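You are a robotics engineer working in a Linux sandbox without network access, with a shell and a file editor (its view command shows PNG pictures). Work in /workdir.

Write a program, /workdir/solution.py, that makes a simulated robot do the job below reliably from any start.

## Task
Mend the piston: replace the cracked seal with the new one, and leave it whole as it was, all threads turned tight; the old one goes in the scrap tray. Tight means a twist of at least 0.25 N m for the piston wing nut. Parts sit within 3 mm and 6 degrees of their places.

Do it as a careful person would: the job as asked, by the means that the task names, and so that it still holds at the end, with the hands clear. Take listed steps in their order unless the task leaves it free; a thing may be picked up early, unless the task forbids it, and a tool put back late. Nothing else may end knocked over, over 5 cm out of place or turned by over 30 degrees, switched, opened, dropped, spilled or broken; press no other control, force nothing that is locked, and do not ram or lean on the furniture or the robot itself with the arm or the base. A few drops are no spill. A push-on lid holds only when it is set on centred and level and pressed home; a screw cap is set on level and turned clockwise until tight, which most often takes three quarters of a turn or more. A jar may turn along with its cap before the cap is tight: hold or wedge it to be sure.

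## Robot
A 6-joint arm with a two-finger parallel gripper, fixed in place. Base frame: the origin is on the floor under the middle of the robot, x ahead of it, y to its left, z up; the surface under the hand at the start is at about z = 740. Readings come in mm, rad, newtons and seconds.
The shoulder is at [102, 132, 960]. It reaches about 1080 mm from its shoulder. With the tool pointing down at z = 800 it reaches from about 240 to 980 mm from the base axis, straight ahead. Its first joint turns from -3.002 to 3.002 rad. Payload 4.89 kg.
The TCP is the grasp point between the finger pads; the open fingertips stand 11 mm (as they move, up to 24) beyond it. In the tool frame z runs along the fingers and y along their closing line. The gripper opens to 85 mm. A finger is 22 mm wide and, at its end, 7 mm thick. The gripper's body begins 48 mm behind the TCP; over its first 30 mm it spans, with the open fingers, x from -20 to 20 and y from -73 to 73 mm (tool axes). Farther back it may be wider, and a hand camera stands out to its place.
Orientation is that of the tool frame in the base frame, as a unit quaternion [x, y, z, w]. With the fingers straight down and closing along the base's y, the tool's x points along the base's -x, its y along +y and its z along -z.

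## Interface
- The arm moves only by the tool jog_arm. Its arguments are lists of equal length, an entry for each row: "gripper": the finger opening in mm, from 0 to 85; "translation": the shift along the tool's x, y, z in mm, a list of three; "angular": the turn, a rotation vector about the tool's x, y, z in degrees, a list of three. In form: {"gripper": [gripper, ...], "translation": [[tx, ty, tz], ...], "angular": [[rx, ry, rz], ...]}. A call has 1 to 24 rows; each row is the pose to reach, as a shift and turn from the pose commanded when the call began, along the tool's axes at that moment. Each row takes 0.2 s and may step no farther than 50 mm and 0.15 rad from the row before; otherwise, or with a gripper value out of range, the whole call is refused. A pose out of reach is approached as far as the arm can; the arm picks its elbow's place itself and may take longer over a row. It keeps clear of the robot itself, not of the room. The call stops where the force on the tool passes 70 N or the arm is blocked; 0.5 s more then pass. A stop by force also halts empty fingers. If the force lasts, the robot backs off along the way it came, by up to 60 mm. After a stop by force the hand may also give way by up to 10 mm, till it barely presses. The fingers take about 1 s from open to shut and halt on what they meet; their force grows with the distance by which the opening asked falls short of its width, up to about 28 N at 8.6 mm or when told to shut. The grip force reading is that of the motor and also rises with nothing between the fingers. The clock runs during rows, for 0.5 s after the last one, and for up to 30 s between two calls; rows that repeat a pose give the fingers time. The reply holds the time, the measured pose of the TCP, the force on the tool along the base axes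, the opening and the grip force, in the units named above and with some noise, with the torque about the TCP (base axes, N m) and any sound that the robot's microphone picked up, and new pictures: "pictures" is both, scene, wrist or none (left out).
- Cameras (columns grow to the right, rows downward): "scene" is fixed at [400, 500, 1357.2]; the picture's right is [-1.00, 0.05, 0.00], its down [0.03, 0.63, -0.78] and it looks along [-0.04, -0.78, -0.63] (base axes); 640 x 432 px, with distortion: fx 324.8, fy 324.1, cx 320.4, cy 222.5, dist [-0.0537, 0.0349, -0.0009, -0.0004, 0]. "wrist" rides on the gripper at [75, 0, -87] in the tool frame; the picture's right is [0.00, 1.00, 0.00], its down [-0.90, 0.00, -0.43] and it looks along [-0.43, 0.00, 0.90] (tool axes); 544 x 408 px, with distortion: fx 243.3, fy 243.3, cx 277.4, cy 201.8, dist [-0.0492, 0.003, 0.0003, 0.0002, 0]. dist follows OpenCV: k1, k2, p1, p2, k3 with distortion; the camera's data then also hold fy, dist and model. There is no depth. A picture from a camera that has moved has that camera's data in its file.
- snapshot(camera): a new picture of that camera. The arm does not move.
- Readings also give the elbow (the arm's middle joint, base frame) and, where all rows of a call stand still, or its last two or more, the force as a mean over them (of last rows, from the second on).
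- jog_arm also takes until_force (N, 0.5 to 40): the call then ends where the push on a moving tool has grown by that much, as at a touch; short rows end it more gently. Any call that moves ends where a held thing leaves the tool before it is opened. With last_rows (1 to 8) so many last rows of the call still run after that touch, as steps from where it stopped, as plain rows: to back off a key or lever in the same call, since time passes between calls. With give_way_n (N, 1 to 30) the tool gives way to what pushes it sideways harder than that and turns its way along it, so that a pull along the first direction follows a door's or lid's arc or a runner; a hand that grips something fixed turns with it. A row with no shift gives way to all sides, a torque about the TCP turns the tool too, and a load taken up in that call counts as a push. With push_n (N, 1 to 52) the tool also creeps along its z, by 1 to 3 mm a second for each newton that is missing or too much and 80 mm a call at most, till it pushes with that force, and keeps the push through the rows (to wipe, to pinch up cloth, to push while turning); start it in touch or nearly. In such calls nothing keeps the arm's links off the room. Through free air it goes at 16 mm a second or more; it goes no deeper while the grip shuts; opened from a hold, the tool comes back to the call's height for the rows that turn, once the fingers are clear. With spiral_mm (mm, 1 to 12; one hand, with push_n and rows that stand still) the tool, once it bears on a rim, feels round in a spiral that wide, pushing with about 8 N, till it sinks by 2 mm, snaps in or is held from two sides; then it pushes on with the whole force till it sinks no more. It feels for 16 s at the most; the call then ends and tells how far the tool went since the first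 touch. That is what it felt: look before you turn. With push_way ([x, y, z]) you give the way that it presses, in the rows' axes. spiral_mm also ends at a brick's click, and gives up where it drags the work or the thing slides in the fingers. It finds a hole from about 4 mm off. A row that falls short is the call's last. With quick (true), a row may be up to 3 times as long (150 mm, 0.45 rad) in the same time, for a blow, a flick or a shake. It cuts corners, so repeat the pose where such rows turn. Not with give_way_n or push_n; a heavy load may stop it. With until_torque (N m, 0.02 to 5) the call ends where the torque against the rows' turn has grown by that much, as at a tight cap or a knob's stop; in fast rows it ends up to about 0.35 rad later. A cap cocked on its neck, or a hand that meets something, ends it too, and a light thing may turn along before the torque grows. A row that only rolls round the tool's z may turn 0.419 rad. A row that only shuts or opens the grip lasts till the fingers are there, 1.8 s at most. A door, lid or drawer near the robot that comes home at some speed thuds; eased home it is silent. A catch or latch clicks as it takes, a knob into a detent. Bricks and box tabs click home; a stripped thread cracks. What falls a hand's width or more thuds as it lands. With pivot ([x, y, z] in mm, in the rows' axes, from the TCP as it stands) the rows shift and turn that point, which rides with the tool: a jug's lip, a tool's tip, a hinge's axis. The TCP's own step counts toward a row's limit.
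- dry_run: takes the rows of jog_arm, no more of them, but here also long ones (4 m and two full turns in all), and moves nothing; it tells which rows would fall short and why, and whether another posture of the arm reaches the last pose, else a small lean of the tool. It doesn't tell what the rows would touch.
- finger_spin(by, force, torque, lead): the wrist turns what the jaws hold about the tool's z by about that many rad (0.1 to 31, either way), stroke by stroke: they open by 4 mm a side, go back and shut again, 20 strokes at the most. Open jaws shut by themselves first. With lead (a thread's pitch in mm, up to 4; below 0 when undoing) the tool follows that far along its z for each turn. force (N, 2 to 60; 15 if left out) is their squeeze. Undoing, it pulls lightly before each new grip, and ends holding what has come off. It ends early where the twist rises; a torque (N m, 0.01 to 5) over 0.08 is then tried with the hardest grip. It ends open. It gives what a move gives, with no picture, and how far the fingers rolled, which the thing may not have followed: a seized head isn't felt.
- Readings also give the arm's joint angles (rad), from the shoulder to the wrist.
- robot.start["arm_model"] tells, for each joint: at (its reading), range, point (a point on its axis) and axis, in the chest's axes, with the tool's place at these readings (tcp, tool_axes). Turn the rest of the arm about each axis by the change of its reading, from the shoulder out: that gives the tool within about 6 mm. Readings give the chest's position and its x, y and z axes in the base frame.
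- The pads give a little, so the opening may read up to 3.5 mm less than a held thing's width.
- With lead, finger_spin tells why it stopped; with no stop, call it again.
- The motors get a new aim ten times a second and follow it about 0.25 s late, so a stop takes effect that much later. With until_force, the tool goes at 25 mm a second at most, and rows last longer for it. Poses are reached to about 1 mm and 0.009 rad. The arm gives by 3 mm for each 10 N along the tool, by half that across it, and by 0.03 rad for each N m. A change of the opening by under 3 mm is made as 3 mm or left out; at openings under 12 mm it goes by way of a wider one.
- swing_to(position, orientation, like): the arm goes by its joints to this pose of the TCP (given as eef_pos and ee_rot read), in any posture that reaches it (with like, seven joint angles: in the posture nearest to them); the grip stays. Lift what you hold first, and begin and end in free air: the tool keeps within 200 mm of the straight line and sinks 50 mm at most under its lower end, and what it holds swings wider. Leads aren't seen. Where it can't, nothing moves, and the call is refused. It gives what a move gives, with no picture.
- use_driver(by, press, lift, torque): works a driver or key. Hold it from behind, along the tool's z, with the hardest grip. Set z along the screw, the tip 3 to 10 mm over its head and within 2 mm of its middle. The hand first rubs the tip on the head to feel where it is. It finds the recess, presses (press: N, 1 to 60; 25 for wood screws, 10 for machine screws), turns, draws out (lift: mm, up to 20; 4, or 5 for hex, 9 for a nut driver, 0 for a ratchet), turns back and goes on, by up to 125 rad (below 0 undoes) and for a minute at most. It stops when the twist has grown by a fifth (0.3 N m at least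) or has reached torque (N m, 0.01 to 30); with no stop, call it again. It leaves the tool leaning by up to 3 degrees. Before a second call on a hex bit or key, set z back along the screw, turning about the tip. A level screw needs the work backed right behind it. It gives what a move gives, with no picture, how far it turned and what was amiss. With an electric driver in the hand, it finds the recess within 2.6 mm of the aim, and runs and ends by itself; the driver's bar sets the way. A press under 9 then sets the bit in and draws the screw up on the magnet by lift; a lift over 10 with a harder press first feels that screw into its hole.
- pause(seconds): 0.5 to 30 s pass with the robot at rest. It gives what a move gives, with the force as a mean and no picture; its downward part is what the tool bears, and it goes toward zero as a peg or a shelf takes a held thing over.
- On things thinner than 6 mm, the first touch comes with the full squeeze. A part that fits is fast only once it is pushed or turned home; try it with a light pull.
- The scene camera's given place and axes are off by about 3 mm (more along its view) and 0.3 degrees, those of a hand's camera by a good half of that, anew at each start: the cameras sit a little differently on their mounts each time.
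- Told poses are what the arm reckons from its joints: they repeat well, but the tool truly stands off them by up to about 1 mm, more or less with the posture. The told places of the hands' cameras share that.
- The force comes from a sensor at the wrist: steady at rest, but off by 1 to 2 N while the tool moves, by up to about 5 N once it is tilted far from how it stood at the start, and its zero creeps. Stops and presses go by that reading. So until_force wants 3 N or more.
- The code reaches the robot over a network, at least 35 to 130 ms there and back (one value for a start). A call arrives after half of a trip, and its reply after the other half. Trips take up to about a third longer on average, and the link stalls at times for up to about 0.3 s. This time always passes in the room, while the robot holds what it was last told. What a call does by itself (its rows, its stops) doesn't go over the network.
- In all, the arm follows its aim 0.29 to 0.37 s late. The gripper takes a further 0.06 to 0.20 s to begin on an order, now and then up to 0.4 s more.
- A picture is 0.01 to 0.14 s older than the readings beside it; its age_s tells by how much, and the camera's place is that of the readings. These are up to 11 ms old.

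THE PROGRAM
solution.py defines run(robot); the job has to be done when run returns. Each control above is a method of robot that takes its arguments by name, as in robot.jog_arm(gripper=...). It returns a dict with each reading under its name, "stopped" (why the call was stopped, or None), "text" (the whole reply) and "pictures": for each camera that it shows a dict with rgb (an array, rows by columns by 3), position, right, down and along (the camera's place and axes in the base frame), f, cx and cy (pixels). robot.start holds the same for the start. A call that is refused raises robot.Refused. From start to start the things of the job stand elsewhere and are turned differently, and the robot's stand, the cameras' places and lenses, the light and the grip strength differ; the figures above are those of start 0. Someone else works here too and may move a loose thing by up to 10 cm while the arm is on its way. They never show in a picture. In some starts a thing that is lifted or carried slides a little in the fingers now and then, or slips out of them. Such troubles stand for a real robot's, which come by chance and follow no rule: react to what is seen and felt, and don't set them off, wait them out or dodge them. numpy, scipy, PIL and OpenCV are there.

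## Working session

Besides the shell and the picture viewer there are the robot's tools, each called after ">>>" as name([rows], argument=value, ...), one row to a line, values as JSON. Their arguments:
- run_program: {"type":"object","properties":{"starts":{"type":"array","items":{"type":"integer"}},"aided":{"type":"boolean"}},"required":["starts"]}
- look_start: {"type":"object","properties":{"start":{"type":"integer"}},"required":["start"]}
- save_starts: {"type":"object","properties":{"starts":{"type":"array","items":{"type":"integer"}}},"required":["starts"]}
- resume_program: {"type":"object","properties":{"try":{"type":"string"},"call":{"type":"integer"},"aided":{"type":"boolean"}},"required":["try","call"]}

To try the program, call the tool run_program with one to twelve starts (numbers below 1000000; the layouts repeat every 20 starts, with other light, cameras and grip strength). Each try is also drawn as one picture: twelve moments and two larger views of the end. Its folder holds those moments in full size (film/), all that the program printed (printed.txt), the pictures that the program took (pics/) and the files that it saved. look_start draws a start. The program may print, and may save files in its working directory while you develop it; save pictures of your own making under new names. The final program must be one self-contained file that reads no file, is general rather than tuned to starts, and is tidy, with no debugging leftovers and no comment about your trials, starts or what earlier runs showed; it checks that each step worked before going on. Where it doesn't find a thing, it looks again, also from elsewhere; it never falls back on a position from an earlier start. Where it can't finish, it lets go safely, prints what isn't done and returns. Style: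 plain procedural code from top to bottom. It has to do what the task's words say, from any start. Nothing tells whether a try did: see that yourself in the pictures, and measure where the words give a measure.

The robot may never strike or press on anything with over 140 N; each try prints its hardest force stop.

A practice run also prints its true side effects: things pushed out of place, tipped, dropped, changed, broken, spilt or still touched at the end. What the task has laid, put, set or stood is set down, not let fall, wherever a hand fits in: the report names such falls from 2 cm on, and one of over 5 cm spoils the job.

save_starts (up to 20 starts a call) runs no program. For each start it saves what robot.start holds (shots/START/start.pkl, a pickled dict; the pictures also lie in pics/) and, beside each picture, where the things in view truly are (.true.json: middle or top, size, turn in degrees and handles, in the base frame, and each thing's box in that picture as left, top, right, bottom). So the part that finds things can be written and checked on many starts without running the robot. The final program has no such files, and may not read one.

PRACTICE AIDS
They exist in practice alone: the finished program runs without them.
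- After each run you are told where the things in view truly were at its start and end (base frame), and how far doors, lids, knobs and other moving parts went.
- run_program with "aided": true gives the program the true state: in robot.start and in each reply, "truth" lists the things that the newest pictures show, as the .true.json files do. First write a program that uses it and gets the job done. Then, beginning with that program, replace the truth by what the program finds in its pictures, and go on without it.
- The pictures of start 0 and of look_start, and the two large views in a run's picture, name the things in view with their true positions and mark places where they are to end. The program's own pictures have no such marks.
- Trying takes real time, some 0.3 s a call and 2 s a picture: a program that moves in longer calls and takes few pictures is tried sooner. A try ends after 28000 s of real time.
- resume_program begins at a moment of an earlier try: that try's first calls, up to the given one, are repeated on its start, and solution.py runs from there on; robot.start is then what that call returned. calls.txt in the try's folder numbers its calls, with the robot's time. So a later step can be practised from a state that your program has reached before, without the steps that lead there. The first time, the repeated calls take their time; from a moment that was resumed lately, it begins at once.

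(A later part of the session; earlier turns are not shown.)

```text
  set piston spacer [643.  67.] room 25.6 [642.0, 68.0, 752.0] 0
  carry cracked seal t 239.5 rel [ 0.2 -0.3 14.1] tilt 0 w 55.2
  low cracked seal t 244.3 rel [ 1.  -0.5 14.8] tilt 1 w 55.2
  set cracked seal [ 694. -229.] room 7.2 [694.0, -229.0, 751.0] 0
  pick seal yaw 0.1 tilt 0 room 16.3 54.3
  gripped seal t 262.8 rel [-0.3  0.1 13.6] tilt 0 w 54.3
  over seal t 267.6 rel [ 0.6  0.3 13. ] tilt 1 w 54.3
  sunk 6.8 [-1.1, -0.1, 4.4]
  home 0.2 [-3.2, -0.5, 14.1]
  on [600.0, -50.0, 822.0] 0 [815.0, 829.0]
  pick piston spacer yaw 0.3 tilt 0 room 25.6 45.1
  gripped piston spacer t 289.9 rel [-0.4 -0.3 11. ] tilt 0 w 45.1
  over piston spacer t 294.7 rel [-0.8 -0.3 10.6] tilt 0 w 45.1
  sunk 8.2 [-0.2, -0.7, -0.6]
  home 0.0 [-4.2, 0.8, 13.5]
  on [601.0, -50.0, 841.0] 0 [829.0, 853.0]
  pick seal yaw 0.3 tilt 0 room 21.3 55.7
  gripped seal t 315.5 rel [-0.4 -0.4 13.8] tilt 0 w 55.7
  over seal t 321.9 rel [ 0.1  0.3 13.6] tilt 0 w 55.7
  sunk 8.4 [-1.6, -0.4, 2.9]
  home 0.0 [-2.9, 0.7, 15.4]
  on [601.0, -50.0, 850.0] 0 [843.0, 857.0]
  pick brass follower yaw 0.3 tilt 0 room 18.4 41.6
  gripped brass follower t 342.0 rel [-0.4 -0.3 18.5] tilt 0 w 41.6
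  over brass follower t 346.8 rel [ 0.6  0.2 18.7] tilt 0 w 41.6
  sunk 8.6 [-0.6, -0.6, -0.5]
  home -0.3 [-3.2, 0.4, 11.9]
  on [600.0, -50.0, 862.0] 0 [857.0, 867.0]
  pick piston wing nut yaw 0.3 tilt 0 room 36.9 23.5
  gripped piston wing nut t 366.6 rel [ 0.1 -0.3 14. ] tilt 0 w 23.5
  over piston wing nut t 374.1 rel [ 0.5  0.1 13.9] tilt 0 w 23.5
strokes 13 [0.03, 0.03, -0.08] -1.236
  T 0.18 23.5  T 0.39 23.5  T 0.51 23.5  T 0.71 24.0
end [('seal', [600.0, -50.0, 822.0], 22.0, 0), ('piston spacer', [601.0, -50.0, 841.0], -90.0, 0), ('seal', [601.0, -50.0, 850.0], -90.0, 0), ('brass follower', [600.0, -50.0, 862.0], -86.0, 0), ('piston wing nut', [600.0, -50.0, 878.0], 85.0, 0), ('cracked seal', [694.0, -229.0, 751.0], -90.0, 0)]

start 8: the program ran to its end; ended at 484 s after 293 calls; force stops 0; side effects: none; picture: runs/012_start8/film.png
truly, at the start (base frame, mm): seal middle [738.0, 101.0, 747.0], turned -144.0 degrees; piston spacer middle [800.0, -100.0, 841.0], turned -90.0 degrees; seal middle [800.0, -100.0, 850.0], turned -90.0 degrees; brass follower middle [800.0, -100.0, 862.0], turned -90.0 degrees; piston wing nut middle [800.0, -100.0, 878.0], turned -90.0 degrees; cracked seal middle [800.0, -100.0, 822.0], turned -90.0 degrees; scrap top [887.0, -253.0, 744.0], turned -96.0 degrees
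truly, at the end (base frame, mm): seal middle [801.0, -101.0, 822.0], turned -150.0 degrees; piston spacer middle [799.0, -100.0, 841.0], turned -89.0 degrees; seal middle [800.0, -100.0, 850.0], turned -89.0 degrees; brass follower middle [800.0, -101.0, 862.0], turned -89.0 degrees; piston wing nut middle [800.0, -100.0, 878.0], turned 91.0 degrees; cracked seal middle [887.0, -253.0, 751.0], turned -51.0 degrees; scrap top [887.0, -253.0, 744.0], turned -96.0 degrees; scrap tray middle [887.0, -253.0, 753.0], turned -96.0 degrees; pump piston leaflet middle [1102.0, -198.0, 873.0], turned -79.0 degrees
2.1
  set piston wing nut [800.  25.] room 23.9 [800.0, 24.0, 751.0] 0
  carry brass follower t 162.9 rel [ 0.8  0.2 18.8] tilt 0 w 41.5
  low brass follower t 166.5 rel [ 0.6 -0.3 18.3] tilt 1 w 41.5
  set brass follower [720.  -4.] room 27.4 [720.0, -5.0, 745.0] 0
  carry seal t 183.1 rel [-0.4 -0.4 14.7] tilt 0 w 55.1
  low seal t 186.8 rel [-0.3  0.2 14.8] tilt 0 w 55.1
  set seal [677. -78.] room 21.0 [678.0, -78.0, 747.0] 0
  carry piston spacer t 201.8 rel [-0.5 -0.4 11.8] tilt 0 w 45.2
  low piston spacer t 205.3 rel [-0.5 -0.1 11.6] tilt 0 w 45.2
  set piston spacer [ 704. -180.] room 26.7 [705.0, -180.0, 752.0] 0
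  carry cracked seal t 221.2 rel [ 0.9  0.3 14.2] tilt 2 w 55.1
  low cracked seal t 225.4 rel [ 0.9 -0.4 14.2] tilt 2 w 55.1
  set cracked seal [ 887. -253.] room 7.2 [887.0, -253.0, 751.0] 0
  pick seal yaw 0.1 tilt 0 room 22.6 55.8
  gripped seal t 243.5 rel [-0.3  0.2 13.8] tilt 0 w 55.8
  over seal t 250.3 rel [ 0.  -0.4 14.4] tilt 1 w 55.8
  sunk 6.0 [0.1, 0.6, 5.5]
  home -0.7 [-0.8, 0.2, 11.1]
  on [801.0, -101.0, 822.0] 0 [815.0, 829.0]
  pick piston spacer yaw 0.3 tilt 0 room 26.7 45.2
  gripped piston spacer t 270.7 rel [ 0.4 -0.1 10.9] tilt 0 w 45.2
  over piston spacer t 277.1 rel [ 1.1  0.3 10.8] tilt 0 w 45.2
  sunk 9.0 [0.2, 0.2, -1.8]
  home -0.1 [-2.6, 1.2, 11.5]
  on [799.0, -100.0, 841.0] 0 [829.0, 853.0]
  pick seal yaw 0.5 tilt 0 room 19.9 55.1
  gripped seal t 297.5 rel [ 0.1  0.2 13.9] tilt 0 w 55.1
  over seal t 302.5 rel [ 0.3 -0.3 14.4] tilt 0 w 55.1
  sunk 6.0 [0.1, 0.5, 7.0]
  home -0.6 [-0.8, 0.1, 10.0]
  on [800.0, -100.0, 850.0] 0 [843.0, 857.0]
  pick brass follower yaw 0.3 tilt 0 room 33.4 41.5
  gripped brass follower t 321.6 rel [ 0.1 -0.7 18.4] tilt 0 w 41.5
  over brass follower t 328.0 rel [ 1.  -0.6 18.7] tilt 0 w 41.5
  sunk 8.8 [-0.4, 0.1, -1.3]
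  home -0.3 [-2.4, 0.4, 8.5]
  on [800.0, -101.0, 862.0] 0 [857.0, 867.0]
  pick piston wing nut yaw -0.09 tilt 0 room 20.7 23.5
  gripped piston wing nut t 347.5 rel [ 0.2 -0.5 13.4] tilt 0 w 23.5
  over piston wing nut t 354.6 rel [ 0.9  0.4 13.7] tilt 1 w 23.5
strokes 13 [-0.03, -0.03, -0.15] -1.316
  T 0.44 23.5  T 0.57 23.5  T 0.53 24.1  T 0.7 24.1
end [('seal', [801.0, -101.0, 822.0], -150.0, 0), ('piston spacer', [799.0, -100.0, 841.0], -89.0, 0), ('seal', [800.0, -100.0, 850.0], -89.0, 0), ('brass follower', [800.0, -101.0, 862.0], -89.0, 0), ('piston wing nut', [800.0, -100.0, 878.0], 91.0, 0), ('cracked seal', [887.0, -253.0, 751.0], -51.0, 0)]

start 9: the program ran to its end; ended at 509 s after 293 calls; force stops 0; side effects: none; picture: runs/012_start9/film.png
truly, at the start (base frame, mm): seal middle [738.0, 45.0, 747.0], turned -168.0 degrees; piston spacer middle [700.0, -150.0, 841.0], turned -90.0 degrees; seal middle [700.0, -150.0, 850.0], turned -90.0 degrees; brass follower middle [700.0, -150.0, 862.0], turned -90.0 degrees; piston wing nut middle [700.0, -150.0, 878.0], turned -90.0 degrees; cracked seal middle [700.0, -150.0, 822.0], turned -90.0 degrees; scrap top [596.0, -102.0, 744.0], turned -156.0 degrees
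truly, at the end (base frame, mm): seal middle [700.0, -150.0, 822.0], turned 174.0 degrees; piston spacer middle [700.0, -150.0, 841.0], turned -90.0 degrees; seal middle [701.0, -150.0, 850.0], turned -90.0 degrees; brass follower middle [701.0, -150.0, 862.0], turned -84.0 degrees; piston wing nut middle [700.0, -150.0, 878.0], turned 88.0 degrees; cracked seal middle [596.0, -102.0, 751.0], turned -108.0 degrees; scrap top [596.0, -102.0, 744.0], turned -156.0 degrees; scrap tray middle [596.0, -102.0, 753.0], turned -156.0 degrees; pump piston leaflet middle [994.0, -286.0, 873.0], turned -98.0 degrees
01.0, -45.0, 747.0] 0
  carry piston spacer t 208.8 rel [-0.7  0.  11.2] tilt 0 w 44.4
  low piston spacer t 214.1 rel [-0.5 -0.2 11.1] tilt 0 w 44.4
  set piston spacer [ 762. -258.] room 32.7 [763.0, -259.0, 752.0] 0
  carry cracked seal t 232.5 rel [ 0.5 -0.1 14. ] tilt 0 w 54.5
  low cracked seal t 236.2 rel [-0.1 -0.7 14. ] tilt 0 w 54.5
  set cracked seal [ 596. -102.] room 7.0 [596.0, -102.0, 751.0] 0
  pick seal yaw 0.3 tilt 0 room 23.8 55.1
  gripped seal t 253.6 rel [ 0.3  0.3 14.1] tilt 0 w 55.1
  over seal t 259.0 rel [ 0.5 -0.6 14.4] tilt 0 w 55.1
  sunk 5.0 [-0.1, -0.6, 6.7]
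  spiral l's z of: [3.142, -2.793]|the tool went since the first touch: [-0.1, 0.1, -27.3]|chest position: [0.1, -0.1, 959.8]|chest axes: [[1.0, 0.0, -0.0001], [0.0, 1.0, 0.0], [0.0001, 0.0, 1.0]]|stopped in row 2: it sank and bears again, or is held from two sides; the commanded pose is now the measured one stopped in row 2: it sank and bears again, or is held from two sides; the commanded pose is now the measured one
  home -0.1 [-1.0, 0.2, 9.3]
  on [700.0, -150.0, 822.0] 0 [815.0, 829.0]
  pick piston spacer yaw 0.3 tilt 0 room 32.7 44.4
  gripped piston spacer t 284.6 rel [ 0.2  0.2 10.8] tilt 0 w 44.4
  over piston spacer t 289.7 rel [ 0.5 -0.3 11.1] tilt 0 w 44.4
  sunk 9.1 [0.3, 0.5, -0.8]
  home -0.5 [-0.7, 0.2, 10.8]
  on [700.0, -150.0, 841.0] 0 [829.0, 853.0]
  pick seal yaw 1.1 tilt 0 room 18.1 54.5
  gripped seal t 313.9 rel [-0.1 -0.  13.9] tilt 0 w 54.5
  over seal t 320.1 rel [-0.  -0.2 14.1] tilt 0 w 54.5
  sunk 6.0 [-0.3, -0.2, 5.6]
  home -0.1 [0.7, -1.0, 12.0]
  on [701.0, -150.0, 850.0] 0 [843.0, 857.0]
  pick brass follower yaw 0.3 tilt 0 room 22.1 40.9
  gripped brass follower t 340.3 rel [-1.5 -0.3 18.7] tilt 0 w 40.9
  over brass follower t 346.9 rel [-1.  -0.8 19.2] tilt 0 w 40.0
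  sunk 8.6 [-0.3, 0.9, -0.6]
  home -0.6 [-3.0, 1.9, 10.4]
  on [701.0, -150.0, 862.0] 0 [857.0, 867.0]
  pick piston wing nut yaw -0.1 tilt 0 room 22.7 23.5
  gripped piston wing nut t 366.8 rel [-0.   0.  13.4] tilt 0 w 23.5
  over piston wing nut t 374.8 rel [-0.5 -0.3 13.5] tilt 0 w 23.5
strokes 13 [-0.07, -0.1, -0.08] -1.346
  T 0.16 23.5  T 0.4 23.5  T 0.79 23.5
end [('seal', [700.0, -150.0, 822.0], 174.0, 0), ('piston spacer', [700.0, -150.0, 841.0], -90.0, 0), ('seal', [701.0, -150.0, 850.0], -90.0, 0), ('brass follower', [701.0, -150.0, 862.0], -84.0, 0), ('piston wing nut', [700.0, -150.0, 878.0], 88.0, 0), ('cracked seal', [596.0, -102.0, 751.0], -108.0, 0)]

start 10: the program ran to its end; ended at 498 s after 298 calls; force stops 0; side effects: none; picture: runs/012_start10/film.png
truly, at the start (base frame, mm): seal middle [565.0, -41.0, 747.0], turned 113.0 degrees; piston spacer middle [650.0, -100.0, 841.0], turned -90.0 degrees; seal middle [650.0, -100.0, 850.0], turned -90.0 degrees; brass follower middle [650.0, -100.0, 862.0], turned -90.0 degrees; piston wing nut middle [650.0, -100.0, 878.0], turned -90.0 degrees; cracked seal middle [650.0, -100.0, 822.0], turned -90.0 degrees; scrap top [737.0, -166.0, 744.0], turned -78.0 degrees; scrap tray middle [737.0, -166.0, 753.0], turned -78.0 degrees
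truly, at the end (base frame, mm): seal middle [651.0, -101.0, 822.0], turned 107.0 degrees; piston spacer middle [650.0, -100.0, 841.0], turned -89.0 degrees; seal middle [650.0, -100.0, 850.0], turned -89.0 degrees; brass follower middle [650.0, -100.0, 862.0], turned -101.0 degrees; piston wing nut middle [650.0, -100.0, 878.0], turned 92.0 degrees; cracked seal middle [736.0, -166.0, 751.0], turned -103.0 degrees; scrap top [737.0, -166.0, 744.0], turned -78.0 degrees; scrap tray middle [737.0, -166.0, 753.0], turned -78.0 degrees; pump piston leaflet middle [948.0, -100.0, 873.0], turned -86.0 degrees
l [-0.4 -0.2 12. ] tilt 0 w 44.8
  low piston spacer t 209.3 rel [ 0.  -0.4 11.3] tilt 0 w 44.8
  set piston spacer [562.  52.] room 21.2 [563.0, 51.0, 752.0] 0
  carry cracked seal t 226.1 rel [ 0.1  0.2 14.2] tilt 1 w 54.7
  low cracked seal t 229.9 rel [ 0.9 -0.4 14.2] tilt 0 w 54.7
  set cracked seal [ 737. -166.] room 6.6 [736.0, -166.0, 751.0] 0
  pick seal yaw 0.3 tilt 0 room 14.9 55.6
  gripped seal t 247.3 rel [ 0.4 -0.  14.8] tilt 0 w 55.6
  over seal t 252.3 rel [-0.1  0.1 15.3] tilt 0 w 55.6
  sunk 6.2 [-1.6, 0.5, 5.7]
  home -0.9 [-3.2, -1.6, 12.7]
  on [651.0, -101.0, 822.0] 0 [815.0, 829.0]
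  pick piston spacer yaw 0.3 tilt 0 room 40.2 44.8
  gripped piston spacer t 274.1 rel [ 0.1  0.3 10.7] tilt 0 w 44.8
  over piston spacer t 279.4 rel [ 0.3 -0.1 10.6] tilt 0 w 44.8
  sunk 8.5 [0.3, 0.0, -1.1]
  home 0.1 [-2.4, 1.0, 11.9]
  on [650.0, -100.0, 841.0] 0 [829.0, 853.0]
  pick seal yaw 0.3 tilt 0 room 23.5 54.7
  gripped seal t 300.9 rel [ 0.4  0.4 14.2] tilt 0 w 54.7
  over seal t 306.2 rel [ 0.8  0.5 14. ] tilt 0 w 54.7
  sunk 5.4 [0.4, 0.2, 6.2]
  spiral the tool's z of: [3.316, -2.793]|the tool went since the first touch: [0.4, 0.0, -19.4]|chest position: [-0.1, -0.2, 960.1]|chest axes: [[1.0, 0.0, 0.0], [0.0, 1.0, 0.0], [0.0, 0.0, 1.0]]|stopped in row 2: it sank and bears again, or is held from two sides; the commanded pose is now the measured one stopped in row 2: it sank and bears again, or is held from two sides; the commanded pose is now the measured one
  home 0.0 [-1.6, 0.5, 12.6]
  on [650.0, -100.0, 850.0] 0 [843.0, 857.0]
  pick brass follower yaw 0.3 tilt 0 room 35.7 41.9
  gripped brass follower t 330.3 rel [ 0.5  0.1 18.3] tilt 0 w 41.9
  over brass follower t 335.3 rel [ 0.9  0.1 19.2] tilt 0 w 41.9
  sunk 8.8 [0.3, 0.0, -1.5]
  home -1.0 [-2.1, 1.4, 10.9]
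  on [650.0, -100.0, 862.0] 0 [857.0, 867.0]
  pick piston wing nut yaw 0.32 tilt 0 room 23.5 23.6
  gripped piston wing nut t 355.3 rel [ 0.4  0.1 12.8] tilt 0 w 23.6
  over piston wing nut t 362.2 rel [ 0.1  1.1 13.3] tilt 0 w 23.6
strokes 13 [0.01, 0.09, 0.04] -1.587
  T 0.4 22.3  T 0.4 22.9  T 0.38 23.2  T 0.3 23.2  T 0.32 23.2  T 0.28 23.6  T 0.44 23.6  T 0.63 23.6
end [('seal', [651.0, -101.0, 822.0], 107.0, 0), ('piston spacer', [650.0, -100.0, 841.0], -89.0, 0), ('seal', [650.0, -100.0, 850.0], -89.0, 0), ('brass follower', [650.0, -100.0, 862.0], -101.0, 0), ('piston wing nut', [650.0, -100.0, 878.0], 92.0, 0), ('cracked seal', [736.0, -166.0, 751.0], -103.0, 0)]

start 11: the program ran to its end; ended at 502 s after 313 calls; force stops 0; side effects: none; picture: runs/012_start11/film.png
truly, at the start (base frame, mm): seal middle [561.0, -641.0, 747.0], turned -98.0 degrees; piston spacer middle [495.0, -636.0, 841.0], turned -135.0 degrees; seal middle [495.0, -636.0, 850.0], turned -135.0 degrees; brass follower middle [495.0, -636.0, 862.0], turned -135.0 degrees; piston wing nut middle [495.0, -636.0, 878.0], turned -135.0 degrees; cracked seal middle [495.0, -636.0, 822.0], turned -135.0 degrees; scrap top [459.0, -814.0, 744.0], turned -144.0 degrees
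truly, at the end (base frame, mm): seal middle [495.0, -637.0, 822.0], turned 35.0 degrees; seal middle [494.0, -636.0, 850.0], turned -131.0 degrees; brass follower middle [495.0, -637.0, 862.0], turned -135.0 degrees; piston wing nut middle [495.0, -636.0, 878.0], turned 46.0 degrees; cracked seal middle [459.0, -813.0, 751.0], turned -176.0 degrees; scrap top [459.0, -814.0, 744.0], turned -144.0 degrees; scrap tray middle [459.0, -814.0, 753.0], turned -144.0 degrees; pump piston leaflet middle [738.0, -865.0, 873.0], turned -129.0 degrees
r [ 495. -511.] room 33.4 [496.0, -511.0, 745.0] 0
  carry seal t 182.7 rel [-0.9 -0.2 14.4] tilt 0 w 55.1
  low seal t 186.4 rel [-0.5 -0.2 14.2] tilt 0 w 55.1
  set seal [ 415. -540.] room 24.9 [415.0, -541.0, 747.0] 0
  carry piston spacer t 202.4 rel [-0.  -0.1 11.4] tilt 0 w 45.2
  low piston spacer t 205.9 rel [-0.3 -0.6 11.1] tilt 0 w 45.2
  set piston spacer [ 370. -636.] room 26.7 [371.0, -636.0, 752.0] 0
  carry cracked seal t 223.7 rel [ 0.7  0.1 15.2] tilt 0 w 55.1
  low cracked seal t 228.0 rel [ 0.3  0.2 14.8] tilt 0 w 55.1
  set cracked seal [ 459. -814.] room 7.5 [459.0, -813.0, 751.0] 0
  pick seal yaw -2.1 tilt 0.2 room 14.7 55.1
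  gripped seal t 248.2 rel [-0.3  0.6 16.6] tilt 0 w 55.1
  carry seal t 249.5 rel [-0.6 -0.3 16.2] tilt 0 w 55.1
  low seal t 256.2 rel [ 0.6 -0.1 16.5] tilt 0 w 55.1
  set seal [ 399. -716.] room 23.4 [399.0, -716.0, 747.0] 0
  pick seal yaw 0.3 tilt 0 room 23.4 55.8
  gripped seal t 272.6 rel [ 0.   0.  13.9] tilt 0 w 55.8
  over seal t 277.4 rel [-0.2 -0.4 13.8] tilt 0 w 55.8
  sunk 6.7 [-1.3, -1.2, 4.9]
  home -0.2 [-2.6, 0.8, 10.7]
  on [495.0, -637.0, 822.0] 0 [815.0, 829.0]
  pick piston spacer yaw 0.3 tilt 0 room 26.7 45.2
  gripped piston spacer t 297.9 rel [-0.1  0.1 10.8] tilt 0 w 45.2
  over piston spacer t 302.7 rel [ 0.  -0.8 10.5] tilt 0 w 45.2
  sunk 8.6 [-0.6, 0.4, -0.7]
  home 0.2 [-2.4, 1.6, 11.2]
  on [495.0, -636.0, 841.0] 0 [829.0, 853.0]
  pick seal yaw 0.7 tilt 0 room 24.4 55.1
  gripped seal t 323.7 rel [ 1.1 -0.  14.3] tilt 0 w 55.1
  over seal t 328.6 rel [ 0.6 -0.4 14.9] tilt 0 w 54.4
  sunk 7.0 [-1.3, -0.7, 4.4]
  home -0.2 [-1.0, 3.3, 12.7]
  on [494.0, -636.0, 850.0] 0 [843.0, 857.0]
  pick brass follower yaw 0.3 tilt 0 room 33.4 41.5
  gripped brass follower t 347.4 rel [ 0.6 -0.2 18.9] tilt 0 w 41.5
  over brass follower t 352.1 rel [ 0.9  0.8 18.9] tilt 0 w 41.5
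  sunk 9.4 [-0.1, 0.2, -0.6]
  home -0.2 [-2.4, 2.4, 11.7]
  on [495.0, -637.0, 862.0] 0 [857.0, 867.0]
  pick piston wing nut yaw 0.33 tilt 0 room 23.9 23.5
  gripped piston wing nut t 371.3 rel [-0.   0.1 13.1] tilt 0 w 23.5
  over piston wing nut t 377.9 rel [ 0.2 -0.  13.4] tilt 0 w 23.5
strokes 13 [-0.08, -0.02, -0.11] -1.332
  T 0.22 23.5  T 0.41 23.5  T 0.64 23.5
end [('seal', [495.0, -637.0, 822.0], 35.0, 0), ('seal', [494.0, -636.0, 850.0], -131.0, 0), ('brass follower', [495.0, -637.0, 862.0], -135.0, 0), ('piston wing nut', [495.0, -636.0, 878.0], 46.0, 0), ('cracked seal', [459.0, -813.0, 751.0], -176.0, 0)]

start 14: the program ran to its end; ended at 537 s after 320 calls; force stops 0; side effects: none; picture: runs/012_start14/film.png
truly, at the start (base frame, mm): seal middle [647.0, -229.0, 747.0], turned 159.0 degrees; piston spacer middle [700.0, -250.0, 841.0], turned -90.0 degrees; seal middle [700.0, -250.0, 850.0], turned -90.0 degrees; brass follower middle [700.0, -250.0, 862.0], turned -90.0 degrees; piston wing nut middle [700.0, -250.0, 878.0], turned -90.0 degrees; cracked seal middle [700.0, -250.0, 822.0], turned -90.0 degrees; scrap top [795.0, -361.0, 744.0], turned 177.0 degrees
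truly, at the end (base frame, mm): seal middle [700.0, -251.0, 822.0], turned 145.0 degrees; piston spacer middle [700.0, -250.0, 841.0], turned -91.0 degrees; seal middle [700.0, -251.0, 850.0], turned -91.0 degrees; brass follower middle [700.0, -251.0, 862.0], turned -92.0 degrees; piston wing nut middle [700.0, -250.0, 878.0], turned 87.0 degrees; cracked seal middle [795.0, -362.0, 751.0], turned -128.0 degrees; scrap top [795.0, -361.0, 744.0], turned 177.0 degrees; scrap tray middle [795.0, -361.0, 753.0], turned 177.0 degrees; pump piston leaflet middle [1023.0, -314.0, 873.0], turned -102.0 degrees
eal [ 795. -361.] room 7.0 [795.0, -362.0, 751.0] 0
  pick seal yaw 0.3 tilt 0.2 room 4.9 54.9
  gripped seal t 252.7 rel [-0.3 -0.  16.3] tilt 0 w 54.9
  carry seal t 254.1 rel [-0.5 -0.1 15.9] tilt 0 w 54.9
  low seal t 258.9 rel [-0.1 -0.1 16.1] tilt 0 w 54.9
  set seal [ 601. -214.] room 19.9 [601.0, -215.0, 747.0] 0
  pick seal yaw -0.3 tilt 0 room 17.7 55.6
  gripped seal t 277.2 rel [ 0.3 -0.4 13.8] tilt 0 w 55.6
  over seal t 282.6 rel [ 0.7 -0.8 13.7] tilt 0 w 55.6
  sunk 7.0 [-0.3, 0.6, 4.4]
  home 0.2 [1.4, 0.9, 11.4]
  on [700.0, -251.0, 822.0] 0 [815.0, 829.0]
  pick piston spacer yaw 0.3 tilt 0 room 48.2 43.8
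  gripped piston spacer t 304.4 rel [ 0.2  0.3 10.7] tilt 0 w 43.8
  over piston spacer t 309.7 rel [ 0.7 -0.4 11.5] tilt 0 w 43.8
  sunk 9.1 [0.4, -0.1, -1.0]
  home -0.6 [-2.5, -0.8, 10.4]
  on [700.0, -250.0, 841.0] 0 [829.0, 853.0]
  pick seal yaw 0.3 tilt 0 room 23.4 55.3
  gripped seal t 331.7 rel [ 0.2  0.3 14.5] tilt 0 w 55.3
  over seal t 338.7 rel [ 0.7 -0.3 14.9] tilt 0 w 55.3
  sunk 5.3 [-0.7, 0.5, 6.8]
  spiral  the tool's z of: [3.142, -2.793]|the tool went since the first touch: [0.2, 0.0, -19.9]|chest position: [-0.0, 0.0, 960.0]|chest axes: [[1.0, 0.0, 0.0], [0.0, 1.0, 0.0], [0.0, 0.0, 1.0]]|stopped in row 2: it sank and bears again, or is held from two sides; the commanded pose is now the measured one stopped in row 2: it sank and bears again, or is held from two sides; the commanded pose is now the measured one
  home -0.3 [-1.2, 2.6, 13.0]
  on [700.0, -251.0, 850.0] 0 [843.0, 857.0]
  pick brass follower yaw 0.3 tilt 0 room 33.4 39.9
  gripped brass follower t 364.3 rel [ 0.8 -0.4 18.4] tilt 0 w 39.9
  over brass follower t 369.4 rel [ 0.9 -0.2 18. ] tilt 0 w 39.9
  sunk 9.2 [0.1, -0.1, -0.1]
  home 0.2 [-2.9, 2.5, 13.3]
  on [700.0, -251.0, 862.0] 0 [857.0, 867.0]
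  pick piston wing nut yaw 0.29 tilt 0 room 21.3 23.4
  gripped piston wing nut t 389.9 rel [ 0.2 -0.6 13.1] tilt 0 w 23.4
  over piston wing nut t 397.3 rel [-0.3 -0.1 13.9] tilt 0 w 23.4
strokes 13 [-0.03, 0.09, -0.05] -1.747
  T 0.47 22.4  T 0.4 22.8  T 0.46 22.8  T 0.36 23.1  T 0.32 23.1  T 0.36 23.4  T 0.29 23.4  T 0.54 23.4  T 0.6 23.4  T 0.66 23.4
end [('seal', [700.0, -251.0, 822.0], 145.0, 0), ('piston spacer', [700.0, -250.0, 841.0], -91.0, 0), ('seal', [700.0, -251.0, 850.0], -91.0, 0), ('brass follower', [700.0, -251.0, 862.0], -92.0, 0), ('piston wing nut', [700.0, -250.0, 878.0], 87.0, 0), ('cracked seal', [795.0, -362.0, 751.0], -128.0, 0)]
```

```bash
cd /workdir; ls; ls dev runs | head -80; wc -l dev/*.py solution.py
```

```text
dev
pics
runs
s0.png
s1.png
shots
solution.py
start0
v.png
w0.png
w1.png
dev:
base.py
cam.py
sheet.py
skel.py

runs:
002_start0
003_start0
004_start0
005_start0
006_start0
007_start0
008_start0
009_start0
010_start0
011_start0
012_start1
012_start10
012_start11
012_start14
012_start2
012_start3
012_start4
012_start5
012_start6
012_start7
012_start8
012_start9
   58 dev/base.py
    9 dev/cam.py
   13 dev/sheet.py
  331 dev/skel.py
  331 solution.py
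  742 total
```

```bash
cd /workdir; cat dev/skel.py
```

```text
import itertools, pickle
from types import SimpleNamespace
import cv2
import numpy as np
from scipy.spatial.transform import Rotation

ROD_TOP = 138.0
PITCH = 1.75
SHAPES = {
    'seal': dict(width=56.0, height=14.0, bore_from=10.0),
    'cracked seal': dict(width=56.0, height=14.0, bore_from=10.0),
    'piston spacer': dict(width=46.0, height=24.0, bore_from=0.0),
    'brass follower': dict(width=42.0, height=10.0, bore_from=0.0),
    'piston wing nut': dict(width=24.0, height=23.0, bore_from=0.0)}

class GiveUp(Exception): pass
class Dropped(Exception): pass

def wrap(a, period=2 * np.pi):
    return (a + period / 2) % period - period / 2

def hand_axes(yaw, tilt=0.0):
    c, s = np.cos(yaw), np.sin(yaw)
    return np.array([[c, s, 0], [s, -c, 0], [0, 0, -1.0]]) @ Rotation.from_rotvec([0, -tilt, 0]).as_matrix()

def tip_length(w):
    return float(np.interp(w, [0, 24, 42, 56, 70, 85], [24, 23.6, 21.9, 19.4, 15.8, 10.7]))

def measured(reply):
    return np.array(reply['eef_pos'], float), Rotation.from_quat(reply['ee_rot']).as_matrix()

def home_yaw(xy):
    return np.arctan2(xy[1], xy[0]) + np.pi - 0.27

def send(job, rows, **options):
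    options.setdefault('pictures', 'none')
    p0, R0 = job.aim
    reply = job.robot.jog_arm(gripper=[float(g) for _, _, g in rows],
        translation=[(R0.T @ (p - p0)).tolist() for p, _, _ in rows],
        angular=[Rotation.from_matrix(R0.T @ R).as_rotvec(degrees=True).tolist() for _, R, _ in rows], **options)
    p, R, job.grip = rows[-1]
    job.reply = reply
    job.pos, job.axes = measured(reply)
    off = Rotation.from_matrix(R.T @ job.axes).as_rotvec()
    free = np.linalg.norm(reply['contact_force']) < 2.5
    if reply['stopped'] or 'push_n' in options or np.linalg.norm(off) > 0.05 or np.linalg.norm(job.pos - p) > (3 if free else 12):
        job.aim = job.pos, job.axes
    elif free:
        job.aim = p + 0.25 * (job.pos - p), R @ Rotation.from_rotvec(0.25 * off).as_matrix()
    else:
        job.aim = p, R
    job.yaw += wrap(np.arctan2(job.axes[0, 1], -job.axes[1, 1]) - job.yaw) if not reply['stopped'] and False else 0
    if job.held and (reply['width'] < job.held.width - 5 or 'left the tool' in (reply['stopped'] or '')):
        print('DROP', job.held.kind, reply['time_s'], reply['eef_pos'], reply['width'], reply['stopped'], reply['text'].split('chest axes')[1].split('\n')[1:])
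        raise Dropped
    return reply

def hand_angles(job):
    R = job.aim[1]
    near = home_yaw(job.pos) - job.reply['joint angles'][6]
    return near + wrap(np.arctan2(R[0, 1], -R[1, 1]) - near), np.arctan2(-R[2, 0], -R[2, 2])

def move(job, pos=None, yaw=None, tilt=None, step=45.0, rest=0, **options):
    p0, (yaw0, tilt0) = job.aim[0], hand_angles(job)
    a = np.array([*p0, yaw0, tilt0])
    b = np.array([*(p0 if pos is None else pos), yaw0 if yaw is None else yaw, tilt0 if tilt is None else tilt])
    n = int(max(np.linalg.norm((b - a)[:3]) / step, np.linalg.norm((b - a)[3:]) / 0.135)) + 1
    path = [a + (b - a) * min(1, (i + 1) / n) for i in range(n + rest)]
    rows = [(q[:3], hand_axes(q[3], q[4]), job.grip) for q in path]
    while len(rows) > 24:
        if send(job, rows[:20], **{**options, 'pictures': 'none'})['stopped']: return job.reply
        rows = rows[20:]
    return send(job, rows, **options)

def set_grip(job, w, **options):
    return send(job, [(*job.aim, w)] * 3, **options)

def roll_rows(job, angle, pos, grip, step=0.39):
    n = int(abs(angle) / step) + 1
    return [(pos, job.aim[1] @ Rotation.from_rotvec([0, 0, angle * (i + 1) / n]).as_matrix(), grip) for i in range(n)]

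def box_points(low, high):
    return np.array(list(itertools.product(*[np.linspace(a, b, int((b - a) / 9) + 2) for a, b in zip(low, high)])))

def hand_points(w):
    h = w / 2
    side = np.vstack([box_points((-11, h, 0), (11, h + 8, tip_length(w))), box_points((-11, h, -18), (11, h + 14, 0)),
                      box_points((-19, h, -48), (19, h + 30, -18)), box_points((-20, 0, -85), (20, 73, -48))])
    t = np.linspace(0, 2 * np.pi, 24, endpoint=False)
    body = np.vstack([np.c_[40 * np.cos(t), 40 * np.sin(t), 0 * t + z] for z in (-82, -105, -130)])
    return np.vstack([side, side * [1, -1, 1], body, box_points((-58, -20, -122), (-40, 20, -80)), box_points((40, -16, -110), (96, 16, -80))])

def columns(job, skip=None):
    top = max([85.0] + [p.foot + p.height for p in job.parts if p.where == 'rod'])
    wide = 28 if top > 85 else 23
    cols = [(*job.piston, 6, ROD_TOP), (*job.piston, wide, top), (*job.piston, 36, 34), (*job.piston, 50, 8)]
    cols += [(*p.xy, max(p.width / 2, 24), p.height) for p in job.parts if p.where == 'table' and p is not skip]
    xy, yaw = job.tray
    rim = box_points((-53, -48), (53, 48)); rim = rim[(abs(rim[:, 0]) > 52) | (abs(rim[:, 1]) > 47)]
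    c, s = np.cos(yaw), np.sin(yaw)
    cols += [(*q, 3, 26) for q in rim @ [[c, s], [-s, c]] + xy]
    return np.array(cols) + [0, 0, 0, job.table]

def clearance(points, cols):
    side = np.linalg.norm(points[:, None, :2] - cols[:, :2], axis=2) - cols[:, 2]
    return np.maximum(side, points[:, None, 2] - cols[:, 3]).min()

def grip_pos(xy, floor, part, yaw, tilt):
    along = hand_axes(yaw, tilt)[:, 2]
    lift = 1.5 + 11 * abs(np.sin(tilt))
    return np.array([*xy, floor + lift + 4]) - along * (tip_length(part.width) - 4 / np.cos(tilt))

def plan_grip(job, part, xy, floor, yaws=None, tilts=(0, 0.2, 0.35, 0.5), margin=12):
    cols, pts, home = columns(job, part), hand_points(part.width + margin), home_yaw(xy)
    cols = cols[np.linalg.norm(cols[:, :2] - xy, axis=1) < 190]
    best = None
    for tilt in tilts:
        for yaw in (home + np.linspace(-2.7, 2.7, 28) if yaws is None else yaws):
            pos = grip_pos(xy, floor, part, yaw, tilt)
            room = clearance(pts @ hand_axes(yaw, tilt).T + pos, cols) if len(cols) else 99
            score = min(room, 6) * 3 + min(room, 20) * 0.3 - 2 * abs(yaw - home - 0.27) - 20 * tilt - 3 * (tilt > 0)
            if best is None or score > best[0]: best = (score, pos, yaw, tilt, room)
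    return best[1:]

def free_spot(job, part):
    cols = columns(job, part)
    best = None
    for r in (105, 125, 150, 175):
        for a in np.linspace(0, 2 * np.pi, 36, endpoint=False):
            xy = job.piston + r * np.array([np.cos(a), np.sin(a)])
            loc = (xy - job.piston) @ job.frame
            if not (-135 < loc[0] < 120 and -300 < loc[1] < 190) or np.linalg.norm(xy) > 880: continue
            room = (np.linalg.norm(cols[:, :2] - xy, axis=1) - cols[:, 2]).min()
            if np.linalg.norm(xy - job.tray[0]) < 70: continue
            score = min(room, 58) - 0.08 * r - 0.06 * max(0, loc[0])
            if best is None or score > best[0]: best = (score, xy)
    return best[1]

def travel(job, pos, yaw, tilt=0.0, **options):
    pos = np.array(pos, float); here = job.aim[0]
    line = here[:2] + np.linspace(0, 1, 20)[:, None] * (pos[:2] - here[:2])
    near = np.linalg.norm(line - job.piston, axis=1).min() < 135
    z = max(here[2], pos[2], job.table + (185 if near else 70))
    if z > here[2] + 2: move(job, [*here[:2], z])
    if z > pos[2] + 2:
        move(job, [*pos[:2], z], yaw, tilt)
    return move(job, pos, yaw, tilt, **options)

def look(job, tag, cam='wrist'):
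    r = job.robot.snapshot(camera=cam)
    pic = dict(r['pictures'][cam]); job.truth = r.get('truth', [])
    cv2.imwrite('d%03d.png' % len(job.log), pic.pop('rgb')[..., ::-1])
    job.log.append(dict(tag=tag, pic=pic, truth=job.truth, pos=job.pos, axes=job.axes, width=job.reply['width'], t=job.reply['time_s']))
    pickle.dump(job.log, open('log.pkl', 'wb'))
    for t in job.truth:
        if t['name'] == 'scrap tray': job.tray = np.array(t['centre'][:2]), np.radians(t['yaw'])

def true_of(job, part, near):
    c = [t for t in job.truth if t['name'] == part.kind]
    return min(c, key=lambda t: np.linalg.norm(np.array(t['centre']) - near)) if c else None

def in_hand(job, part, tag):
    look(job, tag + ' ' + part.kind)
    t = true_of(job, part, job.pos)
    rel = np.array(t['centre']) - job.pos
    print(' ', tag, part.kind, 't', job.reply['time_s'], 'rel', (rel @ job.axes).round(1), 'tilt', t['tilt'], 'w', job.reply['width'])
    return rel - [0, 0, part.height / 2], t['tilt']

def unscrew(job, nut, wings):
    home = home_yaw(job.piston)
    yaw = home - np.pi / 2 + wrap(wings - home + np.pi / 2, np.pi)
    yaw = np.clip(yaw, home - 2.9, home - 0.25)
    set_grip(job, 58)
    z = job.table + nut.foot + 1.5 + tip_length(24)
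    travel(job, [*job.piston, z], yaw)
    look(job, 'at nut')
    for k in range(20):
        pos = np.array([*job.piston, z + min(k, 12) * PITCH / 2])
        move(job, pos, yaw)
        rows = [(pos, job.aim[1], 10)] * 2 + roll_rows(job, -np.pi, pos, 10)
        rows += [(pos + [0, 0, 3.4], rows[-1][1], 10)] * 4
        r = send(job, rows)
        if r['mean force'][2] > -2.5: break
        pos = pos + [0, 0, PITCH / 2]
        send(job, [(pos, job.aim[1], 10)] + [(pos, job.aim[1], 58)] * 2 + roll_rows(job, np.pi, pos, 58))
    print('strokes', k + 1, r['mean force'], r['width'])
    job.held = nut; nut.where = 'hand'
    move(job, [*job.piston, job.table + 185], step=10)

def lift_off(job, part):
    set_grip(job, part.width + 14)
    yaw = home_yaw(job.piston) + 0.27
    travel(job, [*job.piston, job.table + 185], yaw)
    look(job, 'above ' + part.kind)
    move(job, grip_pos(job.piston, job.table + part.foot + 0.5, part, yaw, 0), step=15)
    set_grip(job, part.width - 12)
    job.held = part; part.where = 'hand'
    move(job, [*job.piston, job.table + 175], step=8)

def set_down(job, part, xy, floor, margin=12, tilt=0.0):
    rel, _ = in_hand(job, part, 'carry')
    pos, yaw, tilt, room = plan_grip(job, part, xy, floor, tilts=(tilt,), margin=margin)
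    travel(job, pos + [0, 0, 32], yaw, tilt)
    in_hand(job, part, 'low')
    r = move(job, pos - [0, 0, 6], step=4, until_force=4)
    job.held = None
    set_grip(job, part.width + margin)
    part.xy, part.where = np.array(xy), 'table'
    move(job, pos + [0, 0, 60]); look(job, 'set ' + part.kind)
    t = true_of(job, part, [*xy, floor]); print('  set', part.kind, np.round(xy), 'room', round(room, 1), t['centre'], t['tilt'])

def pick_up(job, part):
    for attempt in range(5):
        set_grip(job, part.width + 14)
        travel(job, [*part.xy, job.table + 200], home_yaw(part.xy) + 0.27); look(job, 'far ' + part.kind)
        t = true_of(job, part, [*part.xy, 745])
        if t is None:
            travel(job, [*job.piston, job.table + 330], home_yaw(part.xy) + 0.27); look(job, 'search ' + part.kind)
            t = true_of(job, part, [*part.xy, 745])
        if t is None: raise GiveUp('lost')
        if np.linalg.norm(part.xy - t['centre'][:2]) > 3: print('  MOVED', part.kind, part.xy.round(), t)
        if t['tilt'] > 10 or t['foot_top_z'][0] > 746: raise GiveUp('awkward %s' % t)
        part.xy = np.array(t['centre'][:2])
        home = home_yaw(part.xy); yaws = None
        if part.kind.endswith('nut'):
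            y = home + wrap(np.radians(t['yaw']) - home, np.pi); yaws = [q for q in (y, y - np.pi, y + np.pi) if abs(q - home) < 2.9]
        pos, yaw, tilt, room = plan_grip(job, part, part.xy, t['foot_top_z'][0], yaws)
        travel(job, pos + [0, 0, 45], yaw, tilt); look(job, 'near ' + part.kind)
        t = true_of(job, part, [*part.xy, 745])
        if t is None or np.linalg.norm(part.xy - t['centre'][:2]) > 2: continue
        r = move(job, pos, step=8, until_force=6); look(job, 'around ' + part.kind)
        t = true_of(job, part, [*part.xy, 745])
        if r['stopped'] or t is None or np.linalg.norm(part.xy - t['centre'][:2]) > 2: print('  late', r['stopped']); continue
        set_grip(job, part.width - 12)
        print('  pick', part.kind, 'yaw', round(yaw - home, 2), 'tilt', tilt, 'room', round(room, 1), job.reply['width'])
        job.held = part; part.where = 'hand'
        in_hand(job, part, 'gripped')
        move(job, pos + [0, 0, 32], step=15)
        if tilt == 0: return
        set_down(job, part, free_spot(job, part), job.table, tilt=tilt)
    raise GiveUp('pick')

def put_on(job, part, yaw):
    for attempt in range(4):
        travel(job, [*job.piston, job.table + 178], yaw)
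        rel, tilt = in_hand(job, part, 'over')
        if tilt > 6:
            set_down(job, part, free_spot(job, part), job.table); pick_up(job, part); continue
        z = job.table + ROD_TOP - part.bore_from - rel[2]
        xy = job.piston - np.where(abs(rel[:2]) > 1.2, rel[:2], 0)
        move(job, [*xy, z + 5])
        if part.kind.endswith('nut'):
            return move(job, [*xy, z - 6], step=2, until_force=4)
        r = move(job, [*xy, z - 9], step=2, rest=2, until_force=20)
        print('  sunk', round(z - job.pos[2], 1), r['contact_force'])
        if z - job.pos[2] < 6:
            r = send(job, [(*job.aim, job.grip)] * 2, push_n=12, spiral_mm=4); print('  spiral', r['text'].replace('\n', '|')[-300:], r['stopped'])
            if z - job.pos[2] < 6: continue
        zh = job.table + part.foot - rel[2]
        r = move(job, [*job.aim[0][:2], zh - 6], step=5, rest=2, until_force=22)
        print('  home', round(job.pos[2] - zh, 1), r['contact_force'])
        job.held = None; part.where = 'rod'
        set_grip(job, part.width + 14)
        move(job, [*job.piston, job.table + 185]); look(job, 'on ' + part.kind)
        t = true_of(job, part, [*job.piston, zh]); print('  on', t['centre'], t['tilt'], t['foot_top_z'])
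        return
    raise GiveUp('put on')

def screw(job, nut, wings):
    home = home_yaw(job.piston)
    yaw = home + np.pi / 2 + wrap(wings + 0.05 - home - np.pi / 2, np.pi)
    yaw = np.clip(yaw, home + 0.25, home + 2.9)
    put_on(job, nut, yaw)
    z = job.pos[2]
    for k in range(18):
        pos = np.array([*job.piston, z - (1.5 if k == 0 else 0) - min(k + 0.5, 12) * PITCH / 2])
        move(job, pos, yaw)
        if k: set_grip(job, 10)
        r = send(job, roll_rows(job, np.pi, pos, 10, 0.39 if k < 11 else 0.14), until_torque=0.5)
        job.held = None
        if r['stopped']: break
        send(job, [(pos, job.aim[1], 58)] * 2 + roll_rows(job, -np.pi, pos, 58))
    print('strokes', k + 1, r['wrist_torque'], r['joint angles'][6])
    for j in range(14):
        rows = roll_rows(job, 0.04, job.aim[0], 10)
        r = send(job, rows * 4); print('  T', r['wrist_torque'][2], r['width'], end='')
        if r['wrist_torque'][2] > 0.6: break
    set_grip(job, 58); move(job, [*job.piston, job.table + 190]); look(job, 'done')
    print('\nend', [(t['name'], t['centre'], t['yaw'], t['tilt']) for t in job.truth if t['name'] in SHAPES])

def with_retries(job, part, first, then):
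    for attempt in range(5):
        try:
            first() if attempt == 0 else pick_up(job, part)
            return then()
        except Dropped:
            job.held = None; part.xy = job.pos[:2].copy(); part.where = 'table'
            look(job, 'dropped ' + part.kind); set_grip(job, 80)
            move(job, [*job.pos[:2], job.table + 230]); look(job, 'dropped2 ' + part.kind); look(job, 'dropped3', 'scene')
            print('  FELL', true_of(job, part, [*part.xy, 745]), 'piston', job.piston)
    raise GiveUp('drops')

def run(robot):
    s = robot.start
    job = SimpleNamespace(robot=robot, reply=s, aim=measured(s), grip=85, held=None, table=740.0, log=[], yaw=0)
    job.pos, job.axes = job.aim
    t = [t for t in s['truth'] if t['name'] == 'piston wing nut'][0]
    job.piston = np.array(t['centre'][:2]); wings = np.radians(t['yaw'])
    a = wings + np.pi / 2; job.frame = np.array([[np.cos(a), -np.sin(a)], [np.sin(a), np.cos(a)]])
    job.parts = [SimpleNamespace(kind=k, foot=f, where='rod', xy=job.piston, **SHAPES[k]) for k, f in
                 [('piston wing nut', 127), ('brass follower', 117), ('seal', 103), ('piston spacer', 89), ('cracked seal', 75), ('seal', 75)]]
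    nut, follower, seal, spacer, cracked, new = job.parts
    yaw = home_yaw(job.piston) + 0.27
    travel(job, [*job.piston, 1070], yaw); look(job, 'overview')
    t = true_of(job, new, [*job.piston, 600]); t = min([t for t in job.truth if t['name'] == 'seal'], key=lambda t: t['centre'][2])
    new.xy, new.where = np.array(t['centre'][:2]), 'table'
    for d in (-1.3, 1.3):
        move(job, [*job.piston, 1070], yaw + d); look(job, 'overview')
    for d in (1.5, 0, -1.5):
        move(job, [*job.piston, 925], yaw + d); look(job, 'calib')
    move(job, [*(job.piston - 70 * np.array([np.cos(yaw), np.sin(yaw)])), 925], yaw); look(job, 'calib')
    try:
        with_retries(job, nut, lambda: unscrew(job, nut, wings), lambda: set_down(job, nut, free_spot(job, nut), job.table))
        for part in (follower, seal, spacer):
            with_retries(job, part, lambda: lift_off(job, part), lambda: set_down(job, part, free_spot(job, part), job.table))
        with_retries(job, cracked, lambda: lift_off(job, cracked), lambda: set_down(job, cracked, job.tray[0], job.table + 4, margin=8))
        for part in (new, spacer, seal, follower):
            with_retries(job, part, lambda: pick_up(job, part), lambda: put_on(job, part, yaw))
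        with_retries(job, nut, lambda: pick_up(job, nut), lambda: screw(job, nut, wings))
    except GiveUp as e:
        print('GAVE UP', e)
```

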